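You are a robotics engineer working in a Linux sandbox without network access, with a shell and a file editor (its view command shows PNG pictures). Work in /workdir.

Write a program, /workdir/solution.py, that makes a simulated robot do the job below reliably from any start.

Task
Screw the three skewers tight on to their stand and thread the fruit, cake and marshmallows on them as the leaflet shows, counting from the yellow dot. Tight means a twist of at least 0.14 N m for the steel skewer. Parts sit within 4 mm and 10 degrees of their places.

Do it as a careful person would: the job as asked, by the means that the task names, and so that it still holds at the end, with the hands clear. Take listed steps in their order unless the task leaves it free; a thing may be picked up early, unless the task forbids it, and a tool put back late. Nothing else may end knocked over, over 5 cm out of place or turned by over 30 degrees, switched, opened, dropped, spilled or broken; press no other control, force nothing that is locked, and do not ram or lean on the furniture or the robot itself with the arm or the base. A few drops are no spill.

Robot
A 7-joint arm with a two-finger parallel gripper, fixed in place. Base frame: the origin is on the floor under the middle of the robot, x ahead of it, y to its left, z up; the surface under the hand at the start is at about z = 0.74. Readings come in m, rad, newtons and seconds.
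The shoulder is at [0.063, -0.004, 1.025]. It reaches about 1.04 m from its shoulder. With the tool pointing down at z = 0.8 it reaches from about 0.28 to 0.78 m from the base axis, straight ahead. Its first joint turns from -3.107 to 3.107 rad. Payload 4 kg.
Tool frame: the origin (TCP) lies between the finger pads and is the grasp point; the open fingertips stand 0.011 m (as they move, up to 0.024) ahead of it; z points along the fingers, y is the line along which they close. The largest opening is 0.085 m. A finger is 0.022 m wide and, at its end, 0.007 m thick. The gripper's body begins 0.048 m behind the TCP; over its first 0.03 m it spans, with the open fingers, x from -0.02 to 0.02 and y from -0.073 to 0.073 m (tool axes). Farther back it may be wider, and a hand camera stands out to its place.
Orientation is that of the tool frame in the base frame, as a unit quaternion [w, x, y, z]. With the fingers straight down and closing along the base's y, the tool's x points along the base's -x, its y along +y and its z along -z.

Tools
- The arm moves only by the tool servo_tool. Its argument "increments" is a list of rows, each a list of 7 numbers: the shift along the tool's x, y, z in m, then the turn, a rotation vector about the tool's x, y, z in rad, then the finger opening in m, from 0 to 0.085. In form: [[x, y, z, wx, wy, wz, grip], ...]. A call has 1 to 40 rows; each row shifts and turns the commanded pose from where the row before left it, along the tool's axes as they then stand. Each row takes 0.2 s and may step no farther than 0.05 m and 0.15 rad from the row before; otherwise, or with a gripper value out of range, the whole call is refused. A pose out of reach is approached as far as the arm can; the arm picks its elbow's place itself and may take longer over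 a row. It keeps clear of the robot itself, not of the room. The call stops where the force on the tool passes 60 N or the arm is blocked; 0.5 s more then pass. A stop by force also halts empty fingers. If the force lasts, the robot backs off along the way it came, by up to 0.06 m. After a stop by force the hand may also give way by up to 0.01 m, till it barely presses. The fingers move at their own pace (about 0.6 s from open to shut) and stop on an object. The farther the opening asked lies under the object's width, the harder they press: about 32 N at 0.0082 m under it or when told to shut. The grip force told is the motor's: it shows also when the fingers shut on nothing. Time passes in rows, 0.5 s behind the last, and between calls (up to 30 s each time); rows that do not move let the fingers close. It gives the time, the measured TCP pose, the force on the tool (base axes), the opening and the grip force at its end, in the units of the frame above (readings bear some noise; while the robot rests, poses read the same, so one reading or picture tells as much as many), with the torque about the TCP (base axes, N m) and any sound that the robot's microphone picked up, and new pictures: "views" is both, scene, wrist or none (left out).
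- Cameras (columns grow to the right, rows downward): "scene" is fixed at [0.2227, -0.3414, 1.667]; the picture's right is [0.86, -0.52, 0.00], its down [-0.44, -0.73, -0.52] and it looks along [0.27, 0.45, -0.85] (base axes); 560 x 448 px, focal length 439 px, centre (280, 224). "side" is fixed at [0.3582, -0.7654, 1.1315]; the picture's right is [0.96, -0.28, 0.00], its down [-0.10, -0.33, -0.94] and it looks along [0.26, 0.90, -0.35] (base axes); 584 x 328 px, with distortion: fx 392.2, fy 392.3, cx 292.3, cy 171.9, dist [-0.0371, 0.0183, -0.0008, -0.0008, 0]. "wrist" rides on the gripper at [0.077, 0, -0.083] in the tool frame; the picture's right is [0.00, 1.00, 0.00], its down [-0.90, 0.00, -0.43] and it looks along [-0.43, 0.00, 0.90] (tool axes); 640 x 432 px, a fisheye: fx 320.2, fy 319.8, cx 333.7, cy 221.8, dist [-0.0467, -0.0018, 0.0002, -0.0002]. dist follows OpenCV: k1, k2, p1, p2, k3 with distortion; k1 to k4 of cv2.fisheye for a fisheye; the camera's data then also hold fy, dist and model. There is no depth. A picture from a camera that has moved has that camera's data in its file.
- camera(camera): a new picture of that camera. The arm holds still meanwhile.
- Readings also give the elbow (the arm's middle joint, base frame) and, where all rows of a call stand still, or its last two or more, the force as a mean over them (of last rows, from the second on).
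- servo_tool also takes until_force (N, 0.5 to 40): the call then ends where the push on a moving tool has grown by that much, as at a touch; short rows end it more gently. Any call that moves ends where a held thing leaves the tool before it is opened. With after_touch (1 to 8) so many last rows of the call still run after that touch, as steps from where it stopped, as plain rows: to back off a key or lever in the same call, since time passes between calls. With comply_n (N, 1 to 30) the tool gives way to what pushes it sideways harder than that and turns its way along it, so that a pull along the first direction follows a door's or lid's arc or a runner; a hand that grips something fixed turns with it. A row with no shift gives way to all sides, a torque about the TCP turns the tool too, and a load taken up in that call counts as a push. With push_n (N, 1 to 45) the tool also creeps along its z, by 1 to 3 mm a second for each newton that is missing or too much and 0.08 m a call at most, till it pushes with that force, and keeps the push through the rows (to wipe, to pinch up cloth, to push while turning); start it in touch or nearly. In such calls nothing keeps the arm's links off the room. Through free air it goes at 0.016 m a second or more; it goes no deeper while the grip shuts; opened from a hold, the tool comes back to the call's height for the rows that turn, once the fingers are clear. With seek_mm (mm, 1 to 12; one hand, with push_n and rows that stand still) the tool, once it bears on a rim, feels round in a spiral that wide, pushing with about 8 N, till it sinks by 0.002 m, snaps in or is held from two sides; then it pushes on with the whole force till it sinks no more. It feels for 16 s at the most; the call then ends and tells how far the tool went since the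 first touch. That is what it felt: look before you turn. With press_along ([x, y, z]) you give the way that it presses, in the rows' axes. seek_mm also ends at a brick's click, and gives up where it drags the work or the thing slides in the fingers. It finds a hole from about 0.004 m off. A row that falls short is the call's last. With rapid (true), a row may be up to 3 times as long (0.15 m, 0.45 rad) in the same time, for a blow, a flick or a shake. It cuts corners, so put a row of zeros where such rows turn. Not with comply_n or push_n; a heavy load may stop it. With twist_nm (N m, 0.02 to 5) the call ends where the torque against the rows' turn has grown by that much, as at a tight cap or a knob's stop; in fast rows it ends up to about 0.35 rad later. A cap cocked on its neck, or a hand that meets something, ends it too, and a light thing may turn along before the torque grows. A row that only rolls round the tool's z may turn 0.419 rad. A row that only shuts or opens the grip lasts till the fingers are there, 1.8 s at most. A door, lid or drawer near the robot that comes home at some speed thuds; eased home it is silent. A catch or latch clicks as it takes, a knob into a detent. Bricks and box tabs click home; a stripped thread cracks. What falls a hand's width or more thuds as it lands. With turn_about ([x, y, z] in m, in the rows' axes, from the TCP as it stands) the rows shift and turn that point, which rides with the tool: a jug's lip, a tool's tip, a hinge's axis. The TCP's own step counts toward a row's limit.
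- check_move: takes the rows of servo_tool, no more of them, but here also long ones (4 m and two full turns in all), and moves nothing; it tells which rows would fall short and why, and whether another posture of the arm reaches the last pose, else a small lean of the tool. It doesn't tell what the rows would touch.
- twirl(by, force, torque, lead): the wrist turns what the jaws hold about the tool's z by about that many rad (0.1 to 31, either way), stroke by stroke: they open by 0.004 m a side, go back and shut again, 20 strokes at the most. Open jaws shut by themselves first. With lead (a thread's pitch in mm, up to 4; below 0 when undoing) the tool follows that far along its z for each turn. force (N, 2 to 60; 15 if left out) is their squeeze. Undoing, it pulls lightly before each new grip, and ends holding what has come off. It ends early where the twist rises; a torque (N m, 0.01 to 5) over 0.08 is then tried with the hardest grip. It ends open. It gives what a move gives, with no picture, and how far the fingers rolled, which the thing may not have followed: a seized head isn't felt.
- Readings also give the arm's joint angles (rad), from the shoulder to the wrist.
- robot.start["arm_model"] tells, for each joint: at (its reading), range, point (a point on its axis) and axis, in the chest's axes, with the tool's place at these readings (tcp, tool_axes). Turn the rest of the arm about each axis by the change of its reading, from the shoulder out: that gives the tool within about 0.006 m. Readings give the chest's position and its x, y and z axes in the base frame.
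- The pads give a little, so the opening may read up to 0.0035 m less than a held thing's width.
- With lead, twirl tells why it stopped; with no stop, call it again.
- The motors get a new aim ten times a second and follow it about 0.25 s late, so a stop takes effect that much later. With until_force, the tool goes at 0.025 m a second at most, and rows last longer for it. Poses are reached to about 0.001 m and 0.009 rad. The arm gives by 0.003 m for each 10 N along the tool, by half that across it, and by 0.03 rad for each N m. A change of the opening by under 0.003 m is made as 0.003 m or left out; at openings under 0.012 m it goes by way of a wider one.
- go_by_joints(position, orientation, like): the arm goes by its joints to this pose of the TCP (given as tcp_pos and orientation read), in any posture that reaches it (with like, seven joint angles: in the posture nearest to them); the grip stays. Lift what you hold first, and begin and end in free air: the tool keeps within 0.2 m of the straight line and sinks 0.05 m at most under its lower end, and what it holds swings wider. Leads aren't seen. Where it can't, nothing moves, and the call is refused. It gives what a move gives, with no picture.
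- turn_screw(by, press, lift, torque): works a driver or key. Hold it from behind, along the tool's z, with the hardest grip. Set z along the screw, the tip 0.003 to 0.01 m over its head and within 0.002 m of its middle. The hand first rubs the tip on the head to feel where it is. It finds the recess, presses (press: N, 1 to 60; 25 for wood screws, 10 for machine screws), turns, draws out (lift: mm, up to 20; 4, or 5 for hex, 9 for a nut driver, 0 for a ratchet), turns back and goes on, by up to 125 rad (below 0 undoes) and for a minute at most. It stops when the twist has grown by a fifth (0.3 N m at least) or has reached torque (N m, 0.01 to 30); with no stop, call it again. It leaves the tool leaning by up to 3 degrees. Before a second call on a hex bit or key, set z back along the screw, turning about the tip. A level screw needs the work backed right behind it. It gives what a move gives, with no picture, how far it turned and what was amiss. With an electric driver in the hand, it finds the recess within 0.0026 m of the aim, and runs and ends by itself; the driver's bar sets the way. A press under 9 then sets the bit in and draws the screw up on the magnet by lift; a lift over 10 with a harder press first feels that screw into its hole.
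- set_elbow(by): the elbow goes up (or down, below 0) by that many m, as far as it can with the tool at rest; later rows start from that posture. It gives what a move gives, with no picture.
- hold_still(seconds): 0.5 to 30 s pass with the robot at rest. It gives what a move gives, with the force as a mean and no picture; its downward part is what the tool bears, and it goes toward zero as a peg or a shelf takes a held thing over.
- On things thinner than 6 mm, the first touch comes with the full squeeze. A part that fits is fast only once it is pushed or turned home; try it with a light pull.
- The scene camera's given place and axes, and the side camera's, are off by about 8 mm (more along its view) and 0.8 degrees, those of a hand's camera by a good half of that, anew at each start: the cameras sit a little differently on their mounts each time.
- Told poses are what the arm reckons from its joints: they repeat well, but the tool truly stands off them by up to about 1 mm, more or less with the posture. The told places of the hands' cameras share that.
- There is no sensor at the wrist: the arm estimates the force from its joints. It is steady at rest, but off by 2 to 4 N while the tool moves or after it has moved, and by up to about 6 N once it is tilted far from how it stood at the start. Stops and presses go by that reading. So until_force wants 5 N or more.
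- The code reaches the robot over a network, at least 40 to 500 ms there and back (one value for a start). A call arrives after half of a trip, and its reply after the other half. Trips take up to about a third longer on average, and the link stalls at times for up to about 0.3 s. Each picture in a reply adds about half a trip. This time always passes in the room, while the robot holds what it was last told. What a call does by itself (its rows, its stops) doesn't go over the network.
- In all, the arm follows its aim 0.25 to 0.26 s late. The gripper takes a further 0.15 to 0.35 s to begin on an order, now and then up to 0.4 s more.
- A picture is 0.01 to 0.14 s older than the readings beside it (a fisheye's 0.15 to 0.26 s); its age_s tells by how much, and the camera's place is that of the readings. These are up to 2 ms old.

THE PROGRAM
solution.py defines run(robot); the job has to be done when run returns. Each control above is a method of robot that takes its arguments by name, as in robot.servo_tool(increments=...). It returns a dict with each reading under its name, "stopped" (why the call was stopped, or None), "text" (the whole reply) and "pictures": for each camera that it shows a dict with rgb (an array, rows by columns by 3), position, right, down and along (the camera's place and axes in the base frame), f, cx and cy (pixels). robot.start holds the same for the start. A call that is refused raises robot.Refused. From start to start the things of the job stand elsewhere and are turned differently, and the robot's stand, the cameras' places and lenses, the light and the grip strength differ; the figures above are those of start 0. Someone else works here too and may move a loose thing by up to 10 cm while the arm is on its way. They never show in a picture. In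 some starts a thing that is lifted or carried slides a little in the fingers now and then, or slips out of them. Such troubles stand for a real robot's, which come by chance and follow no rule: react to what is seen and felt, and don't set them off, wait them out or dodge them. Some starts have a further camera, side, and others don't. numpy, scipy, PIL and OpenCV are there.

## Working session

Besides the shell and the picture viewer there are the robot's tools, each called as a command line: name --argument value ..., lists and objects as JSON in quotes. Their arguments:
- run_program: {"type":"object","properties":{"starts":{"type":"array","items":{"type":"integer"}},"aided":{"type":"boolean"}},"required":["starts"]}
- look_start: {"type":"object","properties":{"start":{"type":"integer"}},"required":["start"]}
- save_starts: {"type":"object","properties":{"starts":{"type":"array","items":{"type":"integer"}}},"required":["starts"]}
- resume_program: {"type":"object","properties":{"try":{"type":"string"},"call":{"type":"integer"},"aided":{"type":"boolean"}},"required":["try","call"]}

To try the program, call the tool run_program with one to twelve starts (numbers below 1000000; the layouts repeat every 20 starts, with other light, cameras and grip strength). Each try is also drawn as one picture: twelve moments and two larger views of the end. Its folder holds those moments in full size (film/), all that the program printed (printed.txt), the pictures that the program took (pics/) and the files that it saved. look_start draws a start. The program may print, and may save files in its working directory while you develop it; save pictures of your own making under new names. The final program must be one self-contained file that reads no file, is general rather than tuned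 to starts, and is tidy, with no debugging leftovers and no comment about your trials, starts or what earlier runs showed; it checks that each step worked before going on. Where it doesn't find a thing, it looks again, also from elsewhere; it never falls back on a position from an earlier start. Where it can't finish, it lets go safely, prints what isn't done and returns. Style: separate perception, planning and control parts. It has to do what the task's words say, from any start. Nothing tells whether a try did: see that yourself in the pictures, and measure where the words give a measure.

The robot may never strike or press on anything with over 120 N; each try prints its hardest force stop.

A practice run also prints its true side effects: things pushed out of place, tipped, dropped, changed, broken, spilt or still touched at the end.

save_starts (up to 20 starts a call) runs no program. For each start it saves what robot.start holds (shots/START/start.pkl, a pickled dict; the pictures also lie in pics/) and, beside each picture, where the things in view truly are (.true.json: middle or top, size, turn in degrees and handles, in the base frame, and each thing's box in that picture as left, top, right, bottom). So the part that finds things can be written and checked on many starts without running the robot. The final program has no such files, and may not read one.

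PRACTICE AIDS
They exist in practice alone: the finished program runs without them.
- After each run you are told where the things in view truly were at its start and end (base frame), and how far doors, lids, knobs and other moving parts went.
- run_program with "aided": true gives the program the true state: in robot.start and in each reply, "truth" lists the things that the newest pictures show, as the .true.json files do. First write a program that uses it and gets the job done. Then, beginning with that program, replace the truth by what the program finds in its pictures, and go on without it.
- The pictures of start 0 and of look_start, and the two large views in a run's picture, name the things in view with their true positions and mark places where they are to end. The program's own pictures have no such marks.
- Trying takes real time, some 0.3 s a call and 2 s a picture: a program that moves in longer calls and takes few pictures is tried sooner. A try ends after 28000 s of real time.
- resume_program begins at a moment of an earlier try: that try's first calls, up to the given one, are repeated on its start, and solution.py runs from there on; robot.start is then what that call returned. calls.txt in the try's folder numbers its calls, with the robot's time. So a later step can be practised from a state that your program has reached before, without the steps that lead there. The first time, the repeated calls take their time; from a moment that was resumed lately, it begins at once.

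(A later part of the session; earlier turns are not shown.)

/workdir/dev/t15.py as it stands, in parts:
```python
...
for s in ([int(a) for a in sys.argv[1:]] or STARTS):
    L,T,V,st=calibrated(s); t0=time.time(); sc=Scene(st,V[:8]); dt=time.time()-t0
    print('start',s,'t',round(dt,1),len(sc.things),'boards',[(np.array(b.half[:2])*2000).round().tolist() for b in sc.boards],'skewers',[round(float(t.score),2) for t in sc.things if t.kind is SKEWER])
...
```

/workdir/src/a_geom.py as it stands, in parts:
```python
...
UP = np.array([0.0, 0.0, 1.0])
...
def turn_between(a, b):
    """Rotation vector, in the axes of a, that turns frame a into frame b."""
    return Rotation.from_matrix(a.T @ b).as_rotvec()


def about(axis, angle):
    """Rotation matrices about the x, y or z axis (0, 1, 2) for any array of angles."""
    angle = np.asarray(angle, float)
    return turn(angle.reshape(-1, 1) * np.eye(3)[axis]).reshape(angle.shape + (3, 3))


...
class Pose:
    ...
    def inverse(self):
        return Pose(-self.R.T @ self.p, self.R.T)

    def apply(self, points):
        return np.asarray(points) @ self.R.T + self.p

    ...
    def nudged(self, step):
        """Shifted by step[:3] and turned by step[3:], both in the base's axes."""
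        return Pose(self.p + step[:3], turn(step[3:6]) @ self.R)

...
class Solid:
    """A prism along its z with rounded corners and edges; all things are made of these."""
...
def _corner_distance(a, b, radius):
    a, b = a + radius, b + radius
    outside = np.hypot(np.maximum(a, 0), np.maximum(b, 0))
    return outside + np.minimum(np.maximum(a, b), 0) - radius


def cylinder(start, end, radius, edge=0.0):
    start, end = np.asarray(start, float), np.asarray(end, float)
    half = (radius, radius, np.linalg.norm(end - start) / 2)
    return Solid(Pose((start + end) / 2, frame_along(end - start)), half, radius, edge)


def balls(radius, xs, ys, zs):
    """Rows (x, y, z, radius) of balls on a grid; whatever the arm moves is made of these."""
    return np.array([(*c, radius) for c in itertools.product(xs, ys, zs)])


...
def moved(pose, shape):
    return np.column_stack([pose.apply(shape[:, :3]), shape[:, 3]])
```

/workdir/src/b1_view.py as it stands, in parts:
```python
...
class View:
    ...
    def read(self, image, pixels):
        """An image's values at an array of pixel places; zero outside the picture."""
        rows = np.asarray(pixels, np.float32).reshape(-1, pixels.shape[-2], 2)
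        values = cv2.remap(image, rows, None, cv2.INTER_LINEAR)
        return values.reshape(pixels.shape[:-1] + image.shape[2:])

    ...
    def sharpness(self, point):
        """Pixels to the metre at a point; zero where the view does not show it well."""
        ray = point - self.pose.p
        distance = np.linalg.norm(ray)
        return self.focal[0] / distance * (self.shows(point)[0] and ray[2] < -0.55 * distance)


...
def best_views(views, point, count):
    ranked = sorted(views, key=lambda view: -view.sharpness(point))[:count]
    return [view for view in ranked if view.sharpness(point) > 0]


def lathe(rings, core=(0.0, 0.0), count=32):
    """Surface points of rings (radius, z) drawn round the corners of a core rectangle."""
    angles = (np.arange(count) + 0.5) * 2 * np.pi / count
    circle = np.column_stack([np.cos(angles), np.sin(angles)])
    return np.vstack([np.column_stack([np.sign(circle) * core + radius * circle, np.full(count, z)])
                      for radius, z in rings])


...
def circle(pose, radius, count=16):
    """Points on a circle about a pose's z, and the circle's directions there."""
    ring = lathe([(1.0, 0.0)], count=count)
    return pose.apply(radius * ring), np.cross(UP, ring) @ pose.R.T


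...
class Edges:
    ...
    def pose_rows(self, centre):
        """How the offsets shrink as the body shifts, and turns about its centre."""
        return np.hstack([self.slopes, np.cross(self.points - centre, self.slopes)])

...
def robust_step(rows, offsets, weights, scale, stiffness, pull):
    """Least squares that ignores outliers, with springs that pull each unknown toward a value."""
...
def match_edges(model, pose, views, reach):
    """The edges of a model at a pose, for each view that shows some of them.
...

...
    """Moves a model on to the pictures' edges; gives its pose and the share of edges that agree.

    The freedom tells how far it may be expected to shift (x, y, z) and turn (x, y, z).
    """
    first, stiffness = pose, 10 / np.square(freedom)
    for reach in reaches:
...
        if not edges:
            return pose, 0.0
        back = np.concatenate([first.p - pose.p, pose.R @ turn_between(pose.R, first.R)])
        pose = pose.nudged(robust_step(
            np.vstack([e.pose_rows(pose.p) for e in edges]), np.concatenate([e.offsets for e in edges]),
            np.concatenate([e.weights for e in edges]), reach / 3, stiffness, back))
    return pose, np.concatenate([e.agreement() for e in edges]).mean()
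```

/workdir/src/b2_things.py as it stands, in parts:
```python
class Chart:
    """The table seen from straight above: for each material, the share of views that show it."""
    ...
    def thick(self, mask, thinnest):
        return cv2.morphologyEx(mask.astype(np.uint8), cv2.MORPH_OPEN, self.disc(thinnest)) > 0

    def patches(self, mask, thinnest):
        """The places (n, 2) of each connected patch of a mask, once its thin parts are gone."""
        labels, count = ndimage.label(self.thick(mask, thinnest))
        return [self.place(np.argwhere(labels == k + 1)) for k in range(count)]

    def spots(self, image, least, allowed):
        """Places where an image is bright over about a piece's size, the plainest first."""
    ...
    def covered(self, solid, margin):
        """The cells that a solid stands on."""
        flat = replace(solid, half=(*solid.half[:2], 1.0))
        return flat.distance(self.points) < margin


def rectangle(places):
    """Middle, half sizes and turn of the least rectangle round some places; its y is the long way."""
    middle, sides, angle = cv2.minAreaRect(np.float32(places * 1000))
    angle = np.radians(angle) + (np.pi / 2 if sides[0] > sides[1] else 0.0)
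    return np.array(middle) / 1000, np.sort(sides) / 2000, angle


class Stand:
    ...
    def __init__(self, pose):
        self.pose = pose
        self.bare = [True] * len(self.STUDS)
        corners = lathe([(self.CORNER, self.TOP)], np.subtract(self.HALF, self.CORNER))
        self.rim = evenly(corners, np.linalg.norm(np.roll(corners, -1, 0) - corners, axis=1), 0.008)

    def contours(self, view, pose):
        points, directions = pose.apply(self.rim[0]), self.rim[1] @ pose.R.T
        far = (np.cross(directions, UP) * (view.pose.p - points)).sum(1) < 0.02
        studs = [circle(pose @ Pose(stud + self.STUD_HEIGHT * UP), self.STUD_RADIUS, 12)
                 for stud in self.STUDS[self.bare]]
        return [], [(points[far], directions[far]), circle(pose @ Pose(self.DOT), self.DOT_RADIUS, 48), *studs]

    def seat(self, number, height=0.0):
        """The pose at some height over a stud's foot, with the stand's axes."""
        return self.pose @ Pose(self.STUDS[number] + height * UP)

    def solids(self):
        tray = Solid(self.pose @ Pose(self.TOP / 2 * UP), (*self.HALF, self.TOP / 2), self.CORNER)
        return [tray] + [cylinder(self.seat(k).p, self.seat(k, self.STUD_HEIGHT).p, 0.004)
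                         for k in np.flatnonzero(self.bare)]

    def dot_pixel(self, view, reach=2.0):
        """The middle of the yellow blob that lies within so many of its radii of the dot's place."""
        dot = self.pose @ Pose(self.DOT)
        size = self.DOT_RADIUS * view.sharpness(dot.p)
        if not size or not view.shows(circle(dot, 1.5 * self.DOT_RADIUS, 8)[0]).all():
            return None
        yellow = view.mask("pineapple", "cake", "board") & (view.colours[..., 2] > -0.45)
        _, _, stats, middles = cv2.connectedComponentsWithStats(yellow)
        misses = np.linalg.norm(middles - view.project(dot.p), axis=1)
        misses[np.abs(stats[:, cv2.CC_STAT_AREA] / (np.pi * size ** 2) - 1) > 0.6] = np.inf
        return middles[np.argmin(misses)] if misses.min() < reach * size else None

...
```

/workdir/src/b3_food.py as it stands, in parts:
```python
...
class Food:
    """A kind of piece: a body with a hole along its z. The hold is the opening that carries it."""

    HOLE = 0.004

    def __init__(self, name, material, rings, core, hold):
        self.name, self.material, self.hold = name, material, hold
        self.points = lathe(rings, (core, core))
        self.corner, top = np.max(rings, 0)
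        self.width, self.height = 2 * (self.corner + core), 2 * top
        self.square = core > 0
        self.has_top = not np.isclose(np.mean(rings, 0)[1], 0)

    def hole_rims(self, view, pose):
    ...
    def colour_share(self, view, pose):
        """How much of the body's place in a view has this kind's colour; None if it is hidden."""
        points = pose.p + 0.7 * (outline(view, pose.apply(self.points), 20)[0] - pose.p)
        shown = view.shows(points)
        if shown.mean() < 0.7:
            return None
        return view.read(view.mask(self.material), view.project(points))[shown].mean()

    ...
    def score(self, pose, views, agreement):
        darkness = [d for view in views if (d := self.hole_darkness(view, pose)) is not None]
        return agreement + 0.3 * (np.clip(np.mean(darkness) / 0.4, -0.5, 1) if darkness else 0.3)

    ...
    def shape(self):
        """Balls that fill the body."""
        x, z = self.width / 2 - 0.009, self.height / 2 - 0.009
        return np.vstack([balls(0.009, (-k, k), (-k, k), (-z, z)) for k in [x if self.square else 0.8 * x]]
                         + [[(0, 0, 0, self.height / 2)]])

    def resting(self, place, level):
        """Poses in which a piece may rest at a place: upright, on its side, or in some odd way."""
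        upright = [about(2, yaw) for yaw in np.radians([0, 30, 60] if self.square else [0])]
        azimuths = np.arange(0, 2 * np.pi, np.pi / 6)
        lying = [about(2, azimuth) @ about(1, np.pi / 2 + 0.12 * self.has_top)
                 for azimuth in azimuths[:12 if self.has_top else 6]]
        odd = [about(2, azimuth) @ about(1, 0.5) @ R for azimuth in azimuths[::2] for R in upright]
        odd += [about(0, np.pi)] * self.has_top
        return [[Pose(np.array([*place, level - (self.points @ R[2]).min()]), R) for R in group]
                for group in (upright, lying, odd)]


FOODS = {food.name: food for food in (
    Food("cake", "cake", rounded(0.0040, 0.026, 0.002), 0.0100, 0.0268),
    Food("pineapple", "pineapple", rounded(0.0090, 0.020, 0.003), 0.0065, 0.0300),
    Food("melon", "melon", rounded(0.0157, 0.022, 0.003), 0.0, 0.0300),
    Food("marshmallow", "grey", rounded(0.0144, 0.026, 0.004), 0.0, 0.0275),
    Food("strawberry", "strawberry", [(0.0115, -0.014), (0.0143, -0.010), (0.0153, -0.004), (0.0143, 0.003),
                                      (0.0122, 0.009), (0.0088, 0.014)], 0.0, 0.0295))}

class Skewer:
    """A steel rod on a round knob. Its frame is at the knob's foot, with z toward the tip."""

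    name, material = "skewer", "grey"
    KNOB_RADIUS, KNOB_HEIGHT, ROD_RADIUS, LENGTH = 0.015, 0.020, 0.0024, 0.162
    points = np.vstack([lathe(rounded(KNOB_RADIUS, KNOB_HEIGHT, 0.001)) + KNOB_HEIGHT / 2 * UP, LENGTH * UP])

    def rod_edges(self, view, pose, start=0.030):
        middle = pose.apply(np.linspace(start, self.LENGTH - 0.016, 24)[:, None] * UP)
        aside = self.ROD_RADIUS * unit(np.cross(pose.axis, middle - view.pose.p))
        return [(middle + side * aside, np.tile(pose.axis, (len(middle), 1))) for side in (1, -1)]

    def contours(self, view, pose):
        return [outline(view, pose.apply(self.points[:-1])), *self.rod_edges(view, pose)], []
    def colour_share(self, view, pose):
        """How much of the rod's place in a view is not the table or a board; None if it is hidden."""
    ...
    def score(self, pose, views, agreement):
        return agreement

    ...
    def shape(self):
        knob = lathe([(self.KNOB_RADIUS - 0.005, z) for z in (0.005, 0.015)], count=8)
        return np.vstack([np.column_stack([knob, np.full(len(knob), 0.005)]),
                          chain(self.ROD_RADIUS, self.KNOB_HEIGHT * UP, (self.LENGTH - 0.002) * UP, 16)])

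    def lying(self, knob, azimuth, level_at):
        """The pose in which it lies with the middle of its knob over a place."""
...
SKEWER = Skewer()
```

View /workdir/v/a.png

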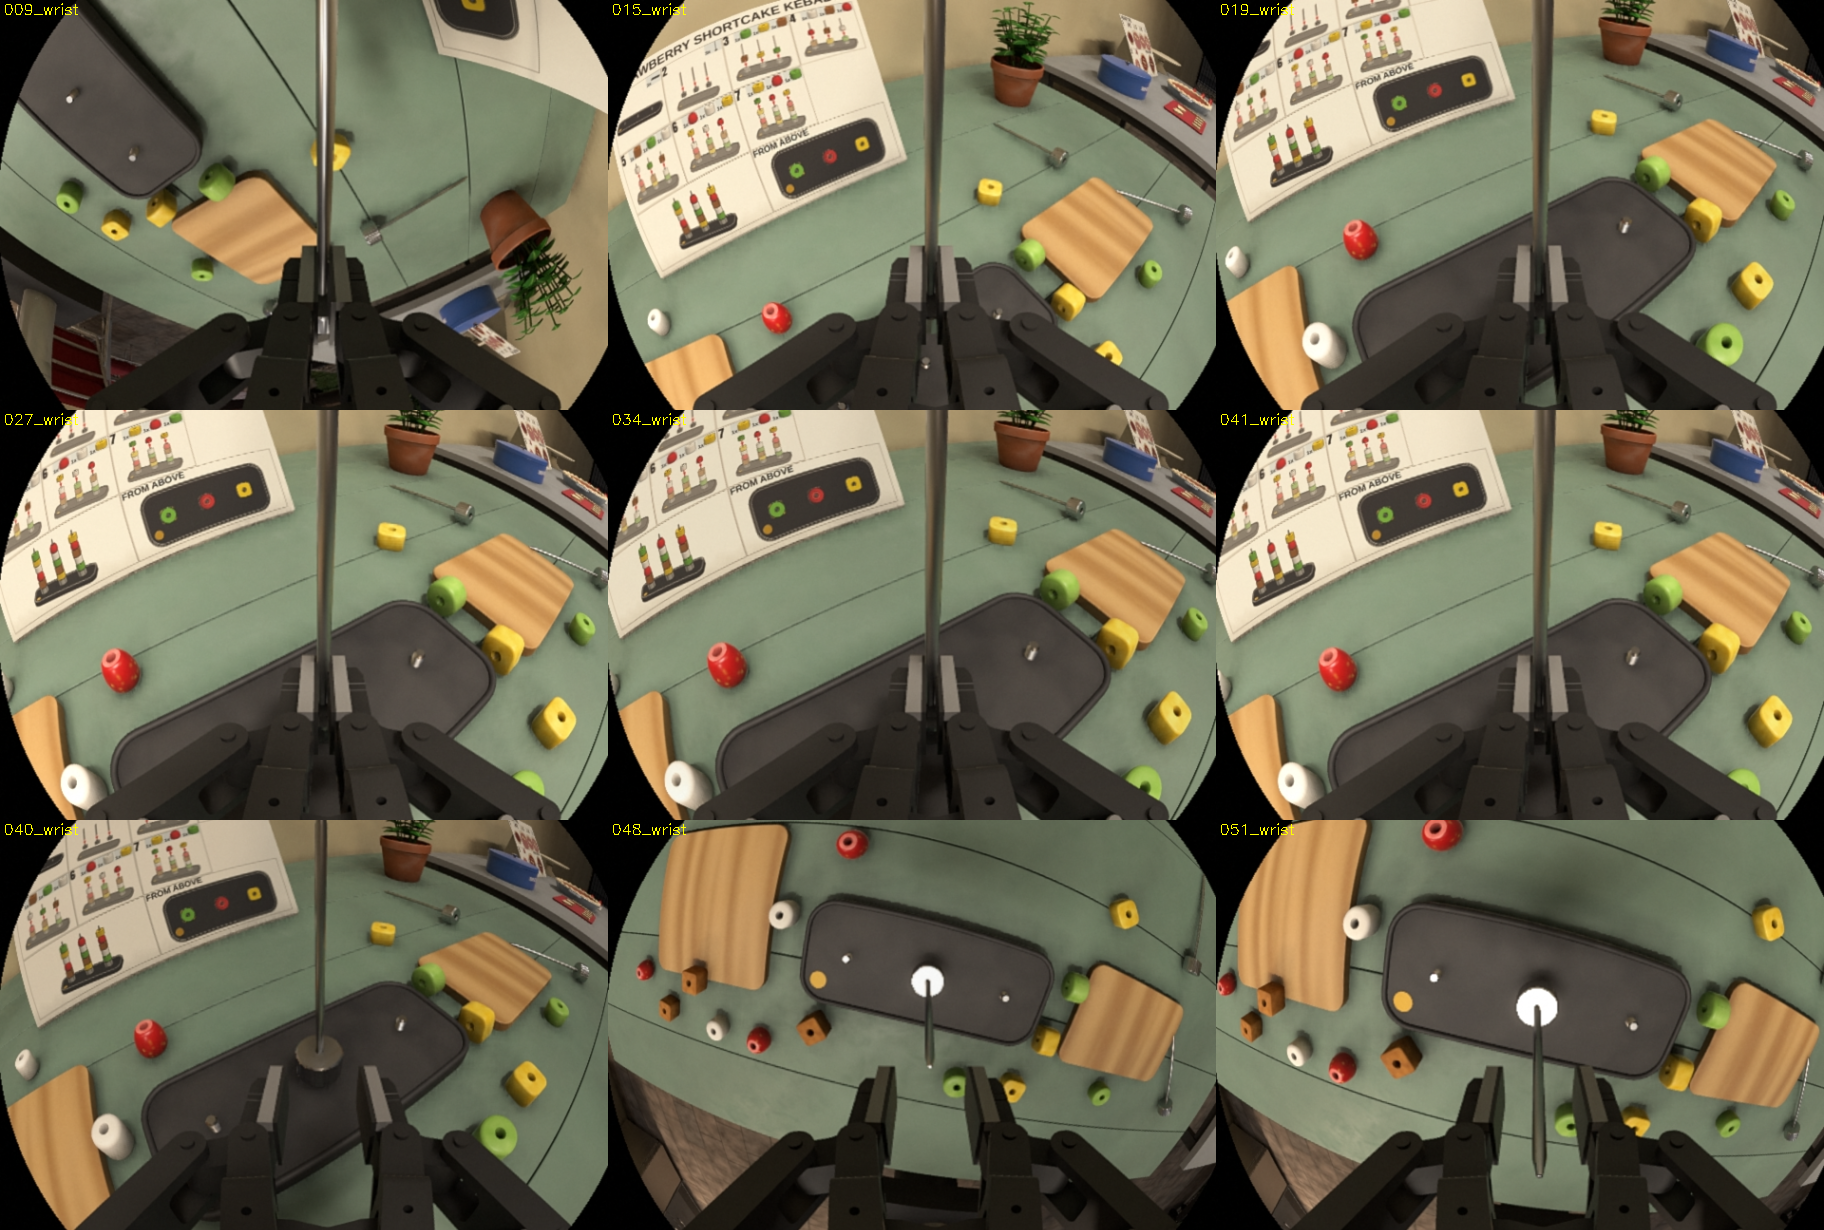

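```bash
cd /workdir; python3 - <<'EOF'
s=open('src/b2_things.py').read()
s=s.replace('''        self.bare = [True] * len(self.STUDS)
''','''        self.bare = np.ones(len(self.STUDS), bool)
        self.stacks = [[] for _ in self.STUDS]
''')
s=s.replace('''        return [], [(points[far], directions[far]), circle(pose @ Pose(self.DOT), self.DOT_RADIUS, 48), *studs]
''','''        rods = [edge for k in np.flatnonzero(~self.bare)
                for edge in SKEWER.rod_edges(view, pose @ Pose(self.STUDS[k]), self.filled(k) + 0.01)]
        dot = circle(pose @ Pose(self.DOT), self.DOT_RADIUS, 48)
        return [], [(points[far], directions[far]), dot, *studs, *rods]
''')
a=s.index('    def solids(self):');b=s.index('    def dot_pixel')
s=s[:a]+'''    def filled(self, number, layers=None):
        """How high over its stud's foot a skewer's knob and pieces reach."""
        return SKEWER.KNOB_HEIGHT + sum(food.height for food in self.stacks[number][:layers])

    def place_of(self, number, layer, food):
        return self.seat(number, self.filled(number, layer) + food.height / 2)

    def load(self):
        """The kinds and poses of all that the stand carries."""
        return ([(SKEWER, self.seat(k)) for k in np.flatnonzero(~self.bare)]
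                + [(food, self.place_of(k, layer, food))
                   for k, stack in enumerate(self.stacks) for layer, food in enumerate(stack)])

    def tray(self):
        return Solid(self.pose @ Pose(self.TOP / 2 * UP), (*self.HALF, self.TOP / 2), self.CORNER)

    def solids(self):
        studs = [cylinder(self.seat(k).p, self.seat(k, self.STUD_HEIGHT).p, 0.004)
                 for k in np.flatnonzero(self.bare)]
        return [self.tray(), *studs, *(solid for kind, pose in self.load() for solid in kind.solids(pose))]

    def confirm(self, views, leeway=0.003):
        """Fits the stand to new views; tells whether they show it at or near its place."""
        pose, agreement = fit_pose(self, self.pose, views, (leeway, leeway, 1e-4, 1e-4, 1e-4, 4 * leeway),
                                   (6, 4, 3, 2, 2))
        if agreement > 0.35:
            self.pose = pose
        return agreement > 0.35

'''+s[b:]
open('src/b2_things.py','w').write(s)

s=open('src/b3_food.py').read()
s=s.replace('''    def __init__(self, name, material, rings, core, hold):
        self.name, self.material, self.hold = name, material, hold
        self.points = lathe(rings, (core, core))
        self.corner, top = np.max(rings, 0)
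        self.width, self.height = 2 * (self.corner + core), 2 * top
        self.square = core > 0
        self.has_top = not np.isclose(np.mean(rings, 0)[1], 0)
''','''    def __init__(self, name, material, rings, core, squeeze):
        self.name, self.material, self.squeeze = name, material, squeeze
        self.points = lathe(rings, (core, core))
        self.corner, top = np.max(rings, 0)
        self.width, self.height = 2 * (self.corner + core), 2 * top
        self.square = core > 0
        self.belly = [z for radius, z in rings if radius == self.corner]
        self.has_top = len(self.belly) == 1
        self.slope = 0.2 * self.has_top
''')
s=s.replace('The hold is the opening that carries it.','The jaws squeeze it by a little.')
s=s.replace('0.0100, 0.0268)','0.0100, 0.0012)').replace('0.0065, 0.0300)','0.0065, 0.0010)').replace('0.0, 0.0300)','0.0, 0.0014)').replace('0.0, 0.0275)','0.0, 0.0013)').replace('0.0, 0.0295))','0.0, 0.0011))')
s=s.replace('np.pi / 2 + 0.12 * self.has_top','np.pi / 2 + self.slope')
s=s.replace('''        return np.vstack([balls(0.009, (-k, k), (-k, k), (-z, z)) for k in [x if self.square else 0.8 * x]]
                         + [[(0, 0, 0, self.height / 2)]])
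''','''        x *= 1.0 if self.square else 0.8
        return np.vstack([balls(0.009, (-x, x), (-x, x), (-z, z)), [(0, 0, 0, self.height / 2)]])
''')
s=s.replace('''    KNOB_RADIUS, KNOB_HEIGHT, ROD_RADIUS, LENGTH = 0.015, 0.020, 0.0024, 0.162
''','''    square, has_top, slope = False, True, 0.093
    KNOB_RADIUS, KNOB_HEIGHT, ROD_RADIUS, LENGTH = 0.015, 0.020, 0.0024, 0.162
''')
s=s.replace('''        middle = pose.apply(np.linspace(start, self.LENGTH - 0.016, 24)[:, None] * UP)
''','''        middle = pose.apply(np.arange(start, self.LENGTH - 0.014, 0.005)[:, None] * UP)
''')
open('src/b3_food.py','w').write(s)

s=open('src/b1_view.py').read()
s=s.replace('''def fit_pose(model, pose, views, freedom, reaches=(4, 3, 2, 2)):''','''def fit_pose(model, pose, views, freedom, reaches=(4, 3, 2, 2), axes=np.eye(3)):''')
s=s.replace('''    The freedom tells how far it may be expected to shift (x, y, z) and turn (x, y, z).
''','''    The freedom tells how far it may be expected to shift along the three axes and turn about them.
''')
a=s.index('    first, stiffness = pose, 10')
s=s[:a]+'''    first, stiffness, basis = pose, 10 / np.square(freedom), np.kron(np.eye(2), axes)
    for reach in reaches:
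        edges = [e for _, e in match_edges(model, pose, views, reach)]
        if not edges:
            return pose, 0.0
        back = np.concatenate([first.p - pose.p, pose.R @ turn_between(pose.R, first.R)])
        pose = pose.nudged(basis @ robust_step(
            np.vstack([e.pose_rows(pose.p) for e in edges]) @ basis, np.concatenate([e.offsets for e in edges]),
            np.concatenate([e.weights for e in edges]), reach / 3, stiffness, back @ basis))
    return pose, np.concatenate([e.agreement() for e in edges]).mean()


'''
open('src/b1_view.py','w').write(s)
EOF
cat > src/b4_scene.py <<'EOF'
@dataclass(eq=False)
class Thing:
    """A piece or a skewer, and the views that show it there; the score tells how well it fits them."""
    kind: object
    pose: Pose
    score: float = 0.0
    views: tuple = ()

    @classmethod
    def fit(cls, kind, pose, views, freedom, reaches=(4, 3, 2, 2), axes=np.eye(3)):
        pose, agreement = fit_pose(kind, pose, views, freedom, reaches, axes)
        return cls(kind, pose, kind.score(pose, views, agreement), tuple(views))

    def solids(self):
        return self.kind.solids(self.pose)

    def share(self, views):
        """How much of its place has its colour; not a number if no view shows that place."""
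        shares = [self.kind.colour_share(view, self.pose) for view in views if view.sharpness(self.pose.p)]
        shares = [share for share in shares if share is not None]
        return np.mean(shares) if shares else np.nan


def best_of(things):
    return max(things, key=lambda thing: thing.score)


def find_in_hand(held, view):
    """Where a view shows the held thing, in the tool's frame; None if it is not between the pads."""
    kind, tool = held.kind, view.tool
    if kind is SKEWER:
        seen = Thing.fit(kind, tool @ held.pose, [view], (5e-4, 0.002, 5e-4, 0.03, 0.01, 0.03),
                         (8, 5, 3, 2), tool.R)
        return Thing(kind, tool.inverse() @ seen.pose, seen.score) if seen.score > 0.2 else None
    slides = [(0, 0, 0)] + [(x, 0, z) for x in (-0.007, 0, 0.007) for z in (-0.007, 0, 0.007) if x or z]
    seen = Thing(kind, tool)
    for slide, roll in itertools.product(slides, (0.0, 0.3, -0.3)):
        guess = tool @ Pose(held.pose.p + slide, about(1, roll) @ held.pose.R)
        fitted = Thing.fit(kind, guess, [view], (0.004, 0.002, 0.004, 0.06, 0.3, 0.06), (8, 5, 3, 2, 2), tool.R)
        seen = best_of([seen, fitted])
        if seen.score > 0.75:
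            break
    if seen.score < 0.4 or not seen.share([view]) > 0.6:
        return None
    return Thing(kind, tool.inverse() @ seen.pose, seen.score)


class Clutter:
    """What else stands at the back of the table. It counts as tall wherever the views show no table."""

    HEIGHT = 0.30

    def __init__(self, chart, stand):
        depth, level = chart.points[..., 0], stand.pose.p[2]
        other = (chart.share("table") + chart.share("board") < 0.3) & (chart.seen | (depth > 0.9))
        other &= (np.maximum.accumulate(chart.on_table, axis=0) > 0) & ~chart.covered(stand.tray(), 0.01)
        other = chart.thick(~chart.thick(~other, 0.016), 0.055)
        blocked = ndimage.binary_propagation(other & (depth > 0.83), mask=other)
        blocked[-1] = True
        self.chart, self.top = chart, level + self.HEIGHT
        self.field = chart.CELL * (ndimage.distance_transform_edt(~blocked) - 2.0 * blocked)
        places = chart.points[blocked]
        low, high = np.array([*places.min(0)[:2], level]), np.array([*places.max(0)[:2], self.top])
        self.pose, self.half = Pose((low + high) / 2), (high - low) / 2

    def distance(self, points):
        return _corner_distance(self.chart.read(self.field, points), points[..., 2] - self.top, 0.0)


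def slab(top):
    """The table, or the table with all that lies flat on it."""
    return Solid(Pose(np.array([0.8, 0.0, top - 0.1])), (0.6, 1.2, 0.1))


class Scene:
    """What the views tell of the table: the boards, the loose pieces and skewers, and the clutter."""

    BOARD_HEIGHT = 0.012
    RESTS = ((0.001, 0.005, 0.0), (0.001, 0.03, 0.02), (0.008, 0.5, 0.06))  # leeway in z and tilt; doubt

    def __init__(self, stand, views, wanted):
        """Wanted tells how many things of each kind still lie about."""
        self.stand, self.views, self.level = stand, views, stand.pose.p[2]
        self.chart = chart = Chart(views, self.level + self.BOARD_HEIGHT)
        self.boards = list(self.find_boards())
        self.clutter = Clutter(chart, stand)
        self.free = (chart.on_table > 0) & (self.clutter.field > 0.018)
        self.things = []
        for kind, count in wanted.items():
            found = self.find_skewers() if kind is SKEWER else self.find_pieces(kind)
            for thing in sorted(found, key=lambda thing: -thing.score):
                if len(self.loose(kind)) < count and not self.taken(thing):
                    self.things.append(thing)

    def loose(self, kind):
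        return [thing for thing in self.things if thing.kind is kind]

    def supports(self):
        return [slab(self.level), *self.boards, self.stand.tray()]

    def obstacles(self, but=None):
        """All but the supports."""
        return [self.clutter, *self.stand.solids()[1:],
                *(solid for thing in self.things if thing is not but for solid in thing.solids())]

    def solids(self, but=None):
        return self.supports() + self.obstacles(but)

    def level_at(self, place):
        """The height of the top that lies under a place."""
        point = np.array([*place[:2], self.level + 0.006])
        return max([self.level] + [solid.pose.p[2] + solid.half[2] for solid in self.supports()
                                   if solid.distance(point) < 0])

    def taken(self, thing):
        middle = thing.pose.apply(thing.kind.shape()[:, :3].mean(0))
        return any(solid.distance(middle) < 0.002 for other in self.things for solid in other.solids())

    def find_boards(self):
        chart = self.chart
        for patch in chart.patches((chart.share("board") > 0.5) & chart.on_table, 0.014):
            middle, half, angle = rectangle(patch)
            if half[0] > 0.05 and len(patch) * chart.CELL ** 2 > 2.4 * half.prod():
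                yield Solid(Pose(np.array([*middle, self.level + self.BOARD_HEIGHT / 2]), about(2, angle)),
                            (*half, self.BOARD_HEIGHT / 2), 0.01)

    def find_skewers(self):
        """Looks round each steel-grey spot for a thin line that leads away from it."""
        chart = self.chart
        steel = chart.share("grey") * ~(chart.covered(self.stand.tray(), 0.004) & (chart.light < -0.2))
        azimuths, spans = np.radians(np.arange(0, 360, 1.5)), np.linspace(0.022, 0.130, 28)
        ways = np.column_stack([np.cos(azimuths), np.sin(azimuths)])[:, None]
        for knob in chart.spots(steel, 0.25, self.free):
            line, left, right = (chart.read(steel, knob + spans[:, None] * ways + side * ways[..., ::-1] * (1, -1))
                                 for side in (0.0, 0.008, -0.008))
            merit = np.percentile(np.clip(line - (left + right) / 2, 0, 0.7), [15, 30, 50, 70], axis=1).mean(0)
            if merit.max() > 0.2:
                pose = SKEWER.lying(knob, azimuths[np.argmax(merit)], self.level_at)
                skewer = self.fit_skewer(pose, best_views(self.views, pose.apply(0.04 * UP), 4))
                skewer.score += merit.max()
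                if skewer.score > 0.75:
                    yield skewer

    def fit_skewer(self, pose, views):
        """Fits a skewer freely, and once more where it rests on what lies under it."""
        seen = Thing.fit(SKEWER, pose, views, (0.01, 0.01, 0.003, 0.1, 0.1, 0.1), (6, 4, 3, 2))
        knob, axis = seen.pose.apply(SKEWER.KNOB_HEIGHT / 2 * UP), seen.pose.axis
        pose = SKEWER.lying(knob[:2], np.arctan2(axis[1], axis[0]), self.level_at)
        resting = Thing.fit(SKEWER, pose, views, (0.005, 0.005, 1e-4, 1e-3, 1e-3, 0.05), (3, 2, 2))
        return resting if resting.score > seen.score - 0.08 else seen

    def find_pieces(self, food):
        image = self.chart.share(food.material)
        if food.material == "grey":
            image = image * (self.chart.light > -0.1)
        for place in self.chart.spots(image, 0.3, self.free):
            views = best_views(self.views, np.array([*place, self.level_at(place) + 0.013]), 4)
            piece = self.fit_piece(food, place, views)
            if piece.score > 0.5 and piece.share(views) > 0.5:
                yield piece

    def fit_piece(self, food, place, views, reaches=(4, 3, 2, 2)):
        """Tries the poses in which a piece may rest, and keeps the one that the views bear out best."""
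        best = Thing(food, Pose(np.array([*place, self.level])))
        for poses, (rise, tilt, doubt) in zip(food.resting(place, self.level_at(place)), self.RESTS):
            if best.score < 1.15 - 3 * doubt:
                for pose in poses:
                    piece = Thing.fit(food, pose, views, (0.01, 0.01, rise, tilt, tilt, 1.0), reaches)
                    piece.score -= doubt
                    best = best_of([best, piece])
        return best

    def missing(self, view):
        """The loose things whose places a view shows to be empty."""
        return [thing for thing in self.things
                if view.sharpness(thing.pose.p) > 1000 and thing.share([view]) < 0.15]

    def refine(self, thing, view):
        """Fits a thing again with a view from close by; tells whether it is still about there."""
        near = Thing.fit(thing.kind, thing.pose, [view], (0.02, 0.02, 0.001, 0.01, 0.01, 0.3), (10, 6, 4, 2))
        stayed = np.linalg.norm(near.pose.p - thing.pose.p) < 0.005
        views = [view, *thing.views[:2 * stayed]]
        if thing.kind is SKEWER:
            seen = self.fit_skewer(near.pose, views)
        else:
            seen = self.fit_piece(thing.kind, near.pose.p[:2], views, (6, 4, 3, 2, 2))
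        if seen.score < (0.3 if thing.kind is SKEWER else 0.5) or seen.share([view]) < 0.6:
            return False
        thing.pose, thing.views = seen.pose, seen.views
        return True

    def clearings(self, count=5):
        """Roomy places on the bare table, at an easy reach."""
        chart = self.chart
        bare = (chart.share("table") > 0.5) & self.free
        for thing in self.things:
            for *place, radius in moved(thing.pose, thing.kind.shape()):
                bare &= np.linalg.norm(chart.points[..., :2] - place[:2], axis=-1) > radius
        room = chart.CELL * ndimage.distance_transform_edt(np.pad(bare, 1))[1:-1, 1:-1]
        reach = np.linalg.norm(chart.points[..., :2], axis=-1)
        merit = np.where(room > 0.03, np.minimum(room, 0.11) - 0.8 * (reach - 0.57) ** 2, -1)
        for _ in range(count):
            place = chart.points.reshape(-1, 3)[np.argmax(merit), :2]
            merit[np.linalg.norm(chart.points[..., :2] - place, axis=-1) < 0.08] = -1
            yield place


EOF
python3 - <<'EOF'
s=open('/workdir/dev/t15.py').read()
s=s.replace("sc=Scene(st,V[:8])","sc=Scene(st,V[:8],{k:3 for k in [SKEWER,*FOODS.values()]})")
open('/workdir/dev/t15.py','w').write(s)
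EOF
python3 dev/t15.py 2>&1 | sed 's/np.float64//g' | grep -E 'start|EXTRA|MISS|skewer|Error|line'
```

```text
start 0 t 2.5 18 boards [[134.0, 202.0], [194.0, 204.0]] skewers [1.21, 1.2, 0.85]
   skewer [0.762 0.072 0.749] [-0.7 -0.6 -0.5] tilt 95 95 dyaw 0 score 1.2
start 1 t 3.0 18 boards [[134.0, 204.0], [194.0, 202.0]] skewers [1.32, 1.26, 1.25]
   skewer [ 0.489 -0.19   0.749] [-0.8  0.3 -0.5] tilt 95 95 dyaw 0 score 1.25
start 2 t 2.1 18 boards [[134.0, 204.0], [194.0, 201.0]] skewers [1.32, 1.31, 0.98]
   skewer [ 0.823 -0.012  0.749] [ 0.1  1.4 -0.5] tilt 95 95 dyaw 0 score 0.98
start 3 t 3.5 18 boards [[194.0, 205.0], [134.0, 204.0]] skewers [1.34, 1.32, 1.26]
   skewer [ 0.712 -0.406  0.749] [-0.7 -1.6 -0.5] tilt 95 95 dyaw 0 score 1.26
start 4 t 3.7 18 boards [[136.0, 202.0], [192.0, 200.0]] skewers [1.23, 1.21, 1.02]
   skewer [0.728 0.077 0.749] [-0.1  1.  -0.5] tilt 95 95 dyaw 0 score 1.21
start 6 t 2.5 18 boards [[135.0, 202.0], [196.0, 201.0]] skewers [1.33, 1.05, 0.84]
   skewer [0.699 0.166 0.749] [-0.7  0.8 -0.5] tilt 95 95 dyaw 0 score 1.33
start 7 t 2.6 18 boards [[132.0, 202.0], [194.0, 202.0]] skewers [1.36, 1.31, 1.23]
   skewer [ 0.731 -0.073  0.749] [ 0.8 -0.2 -0.5] tilt 95 95 dyaw 0 score 1.31
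start 8 t 2.4 18 boards [[134.0, 202.0], [194.0, 202.0]] skewers [1.34, 1.33, 1.24]
   skewer [ 0.44  -0.082  0.749] [-0.3  0.5 -0.5] tilt 95 95 dyaw 0 score 1.33
start 10 t 2.9 18 boards [[194.0, 202.0], [135.0, 202.0]] skewers [1.4, 1.15, 1.08]
   skewer [ 0.75  -0.629  0.755] [10.1 -6.2  1.3] tilt 90 90 dyaw 0 score 1.08
start 11 t 2.5 18 boards [[136.0, 205.0], [194.0, 204.0]] skewers [1.38, 1.34, 1.27]
   skewer [ 0.424 -0.358  0.749] [ 0.6 -0.6 -0.5] tilt 95 95 dyaw 0 score 1.34
start 13 t 2.1 18 boards [[132.0, 202.0], [194.0, 202.0]] skewers [1.4, 1.34, 1.29]
   skewer [ 0.757 -0.287  0.749] [-2.5 -0.4 -0.5] tilt 95 95 dyaw 0 score 1.29
start 18 t 2.0 18 boards [[134.0, 202.0], [194.0, 201.0]] skewers [1.36, 1.33, 1.26]
   skewer [0.453 0.182 0.749] [-1.1 -0.2  2. ] tilt 94 95 dyaw 0 score 1.36
```

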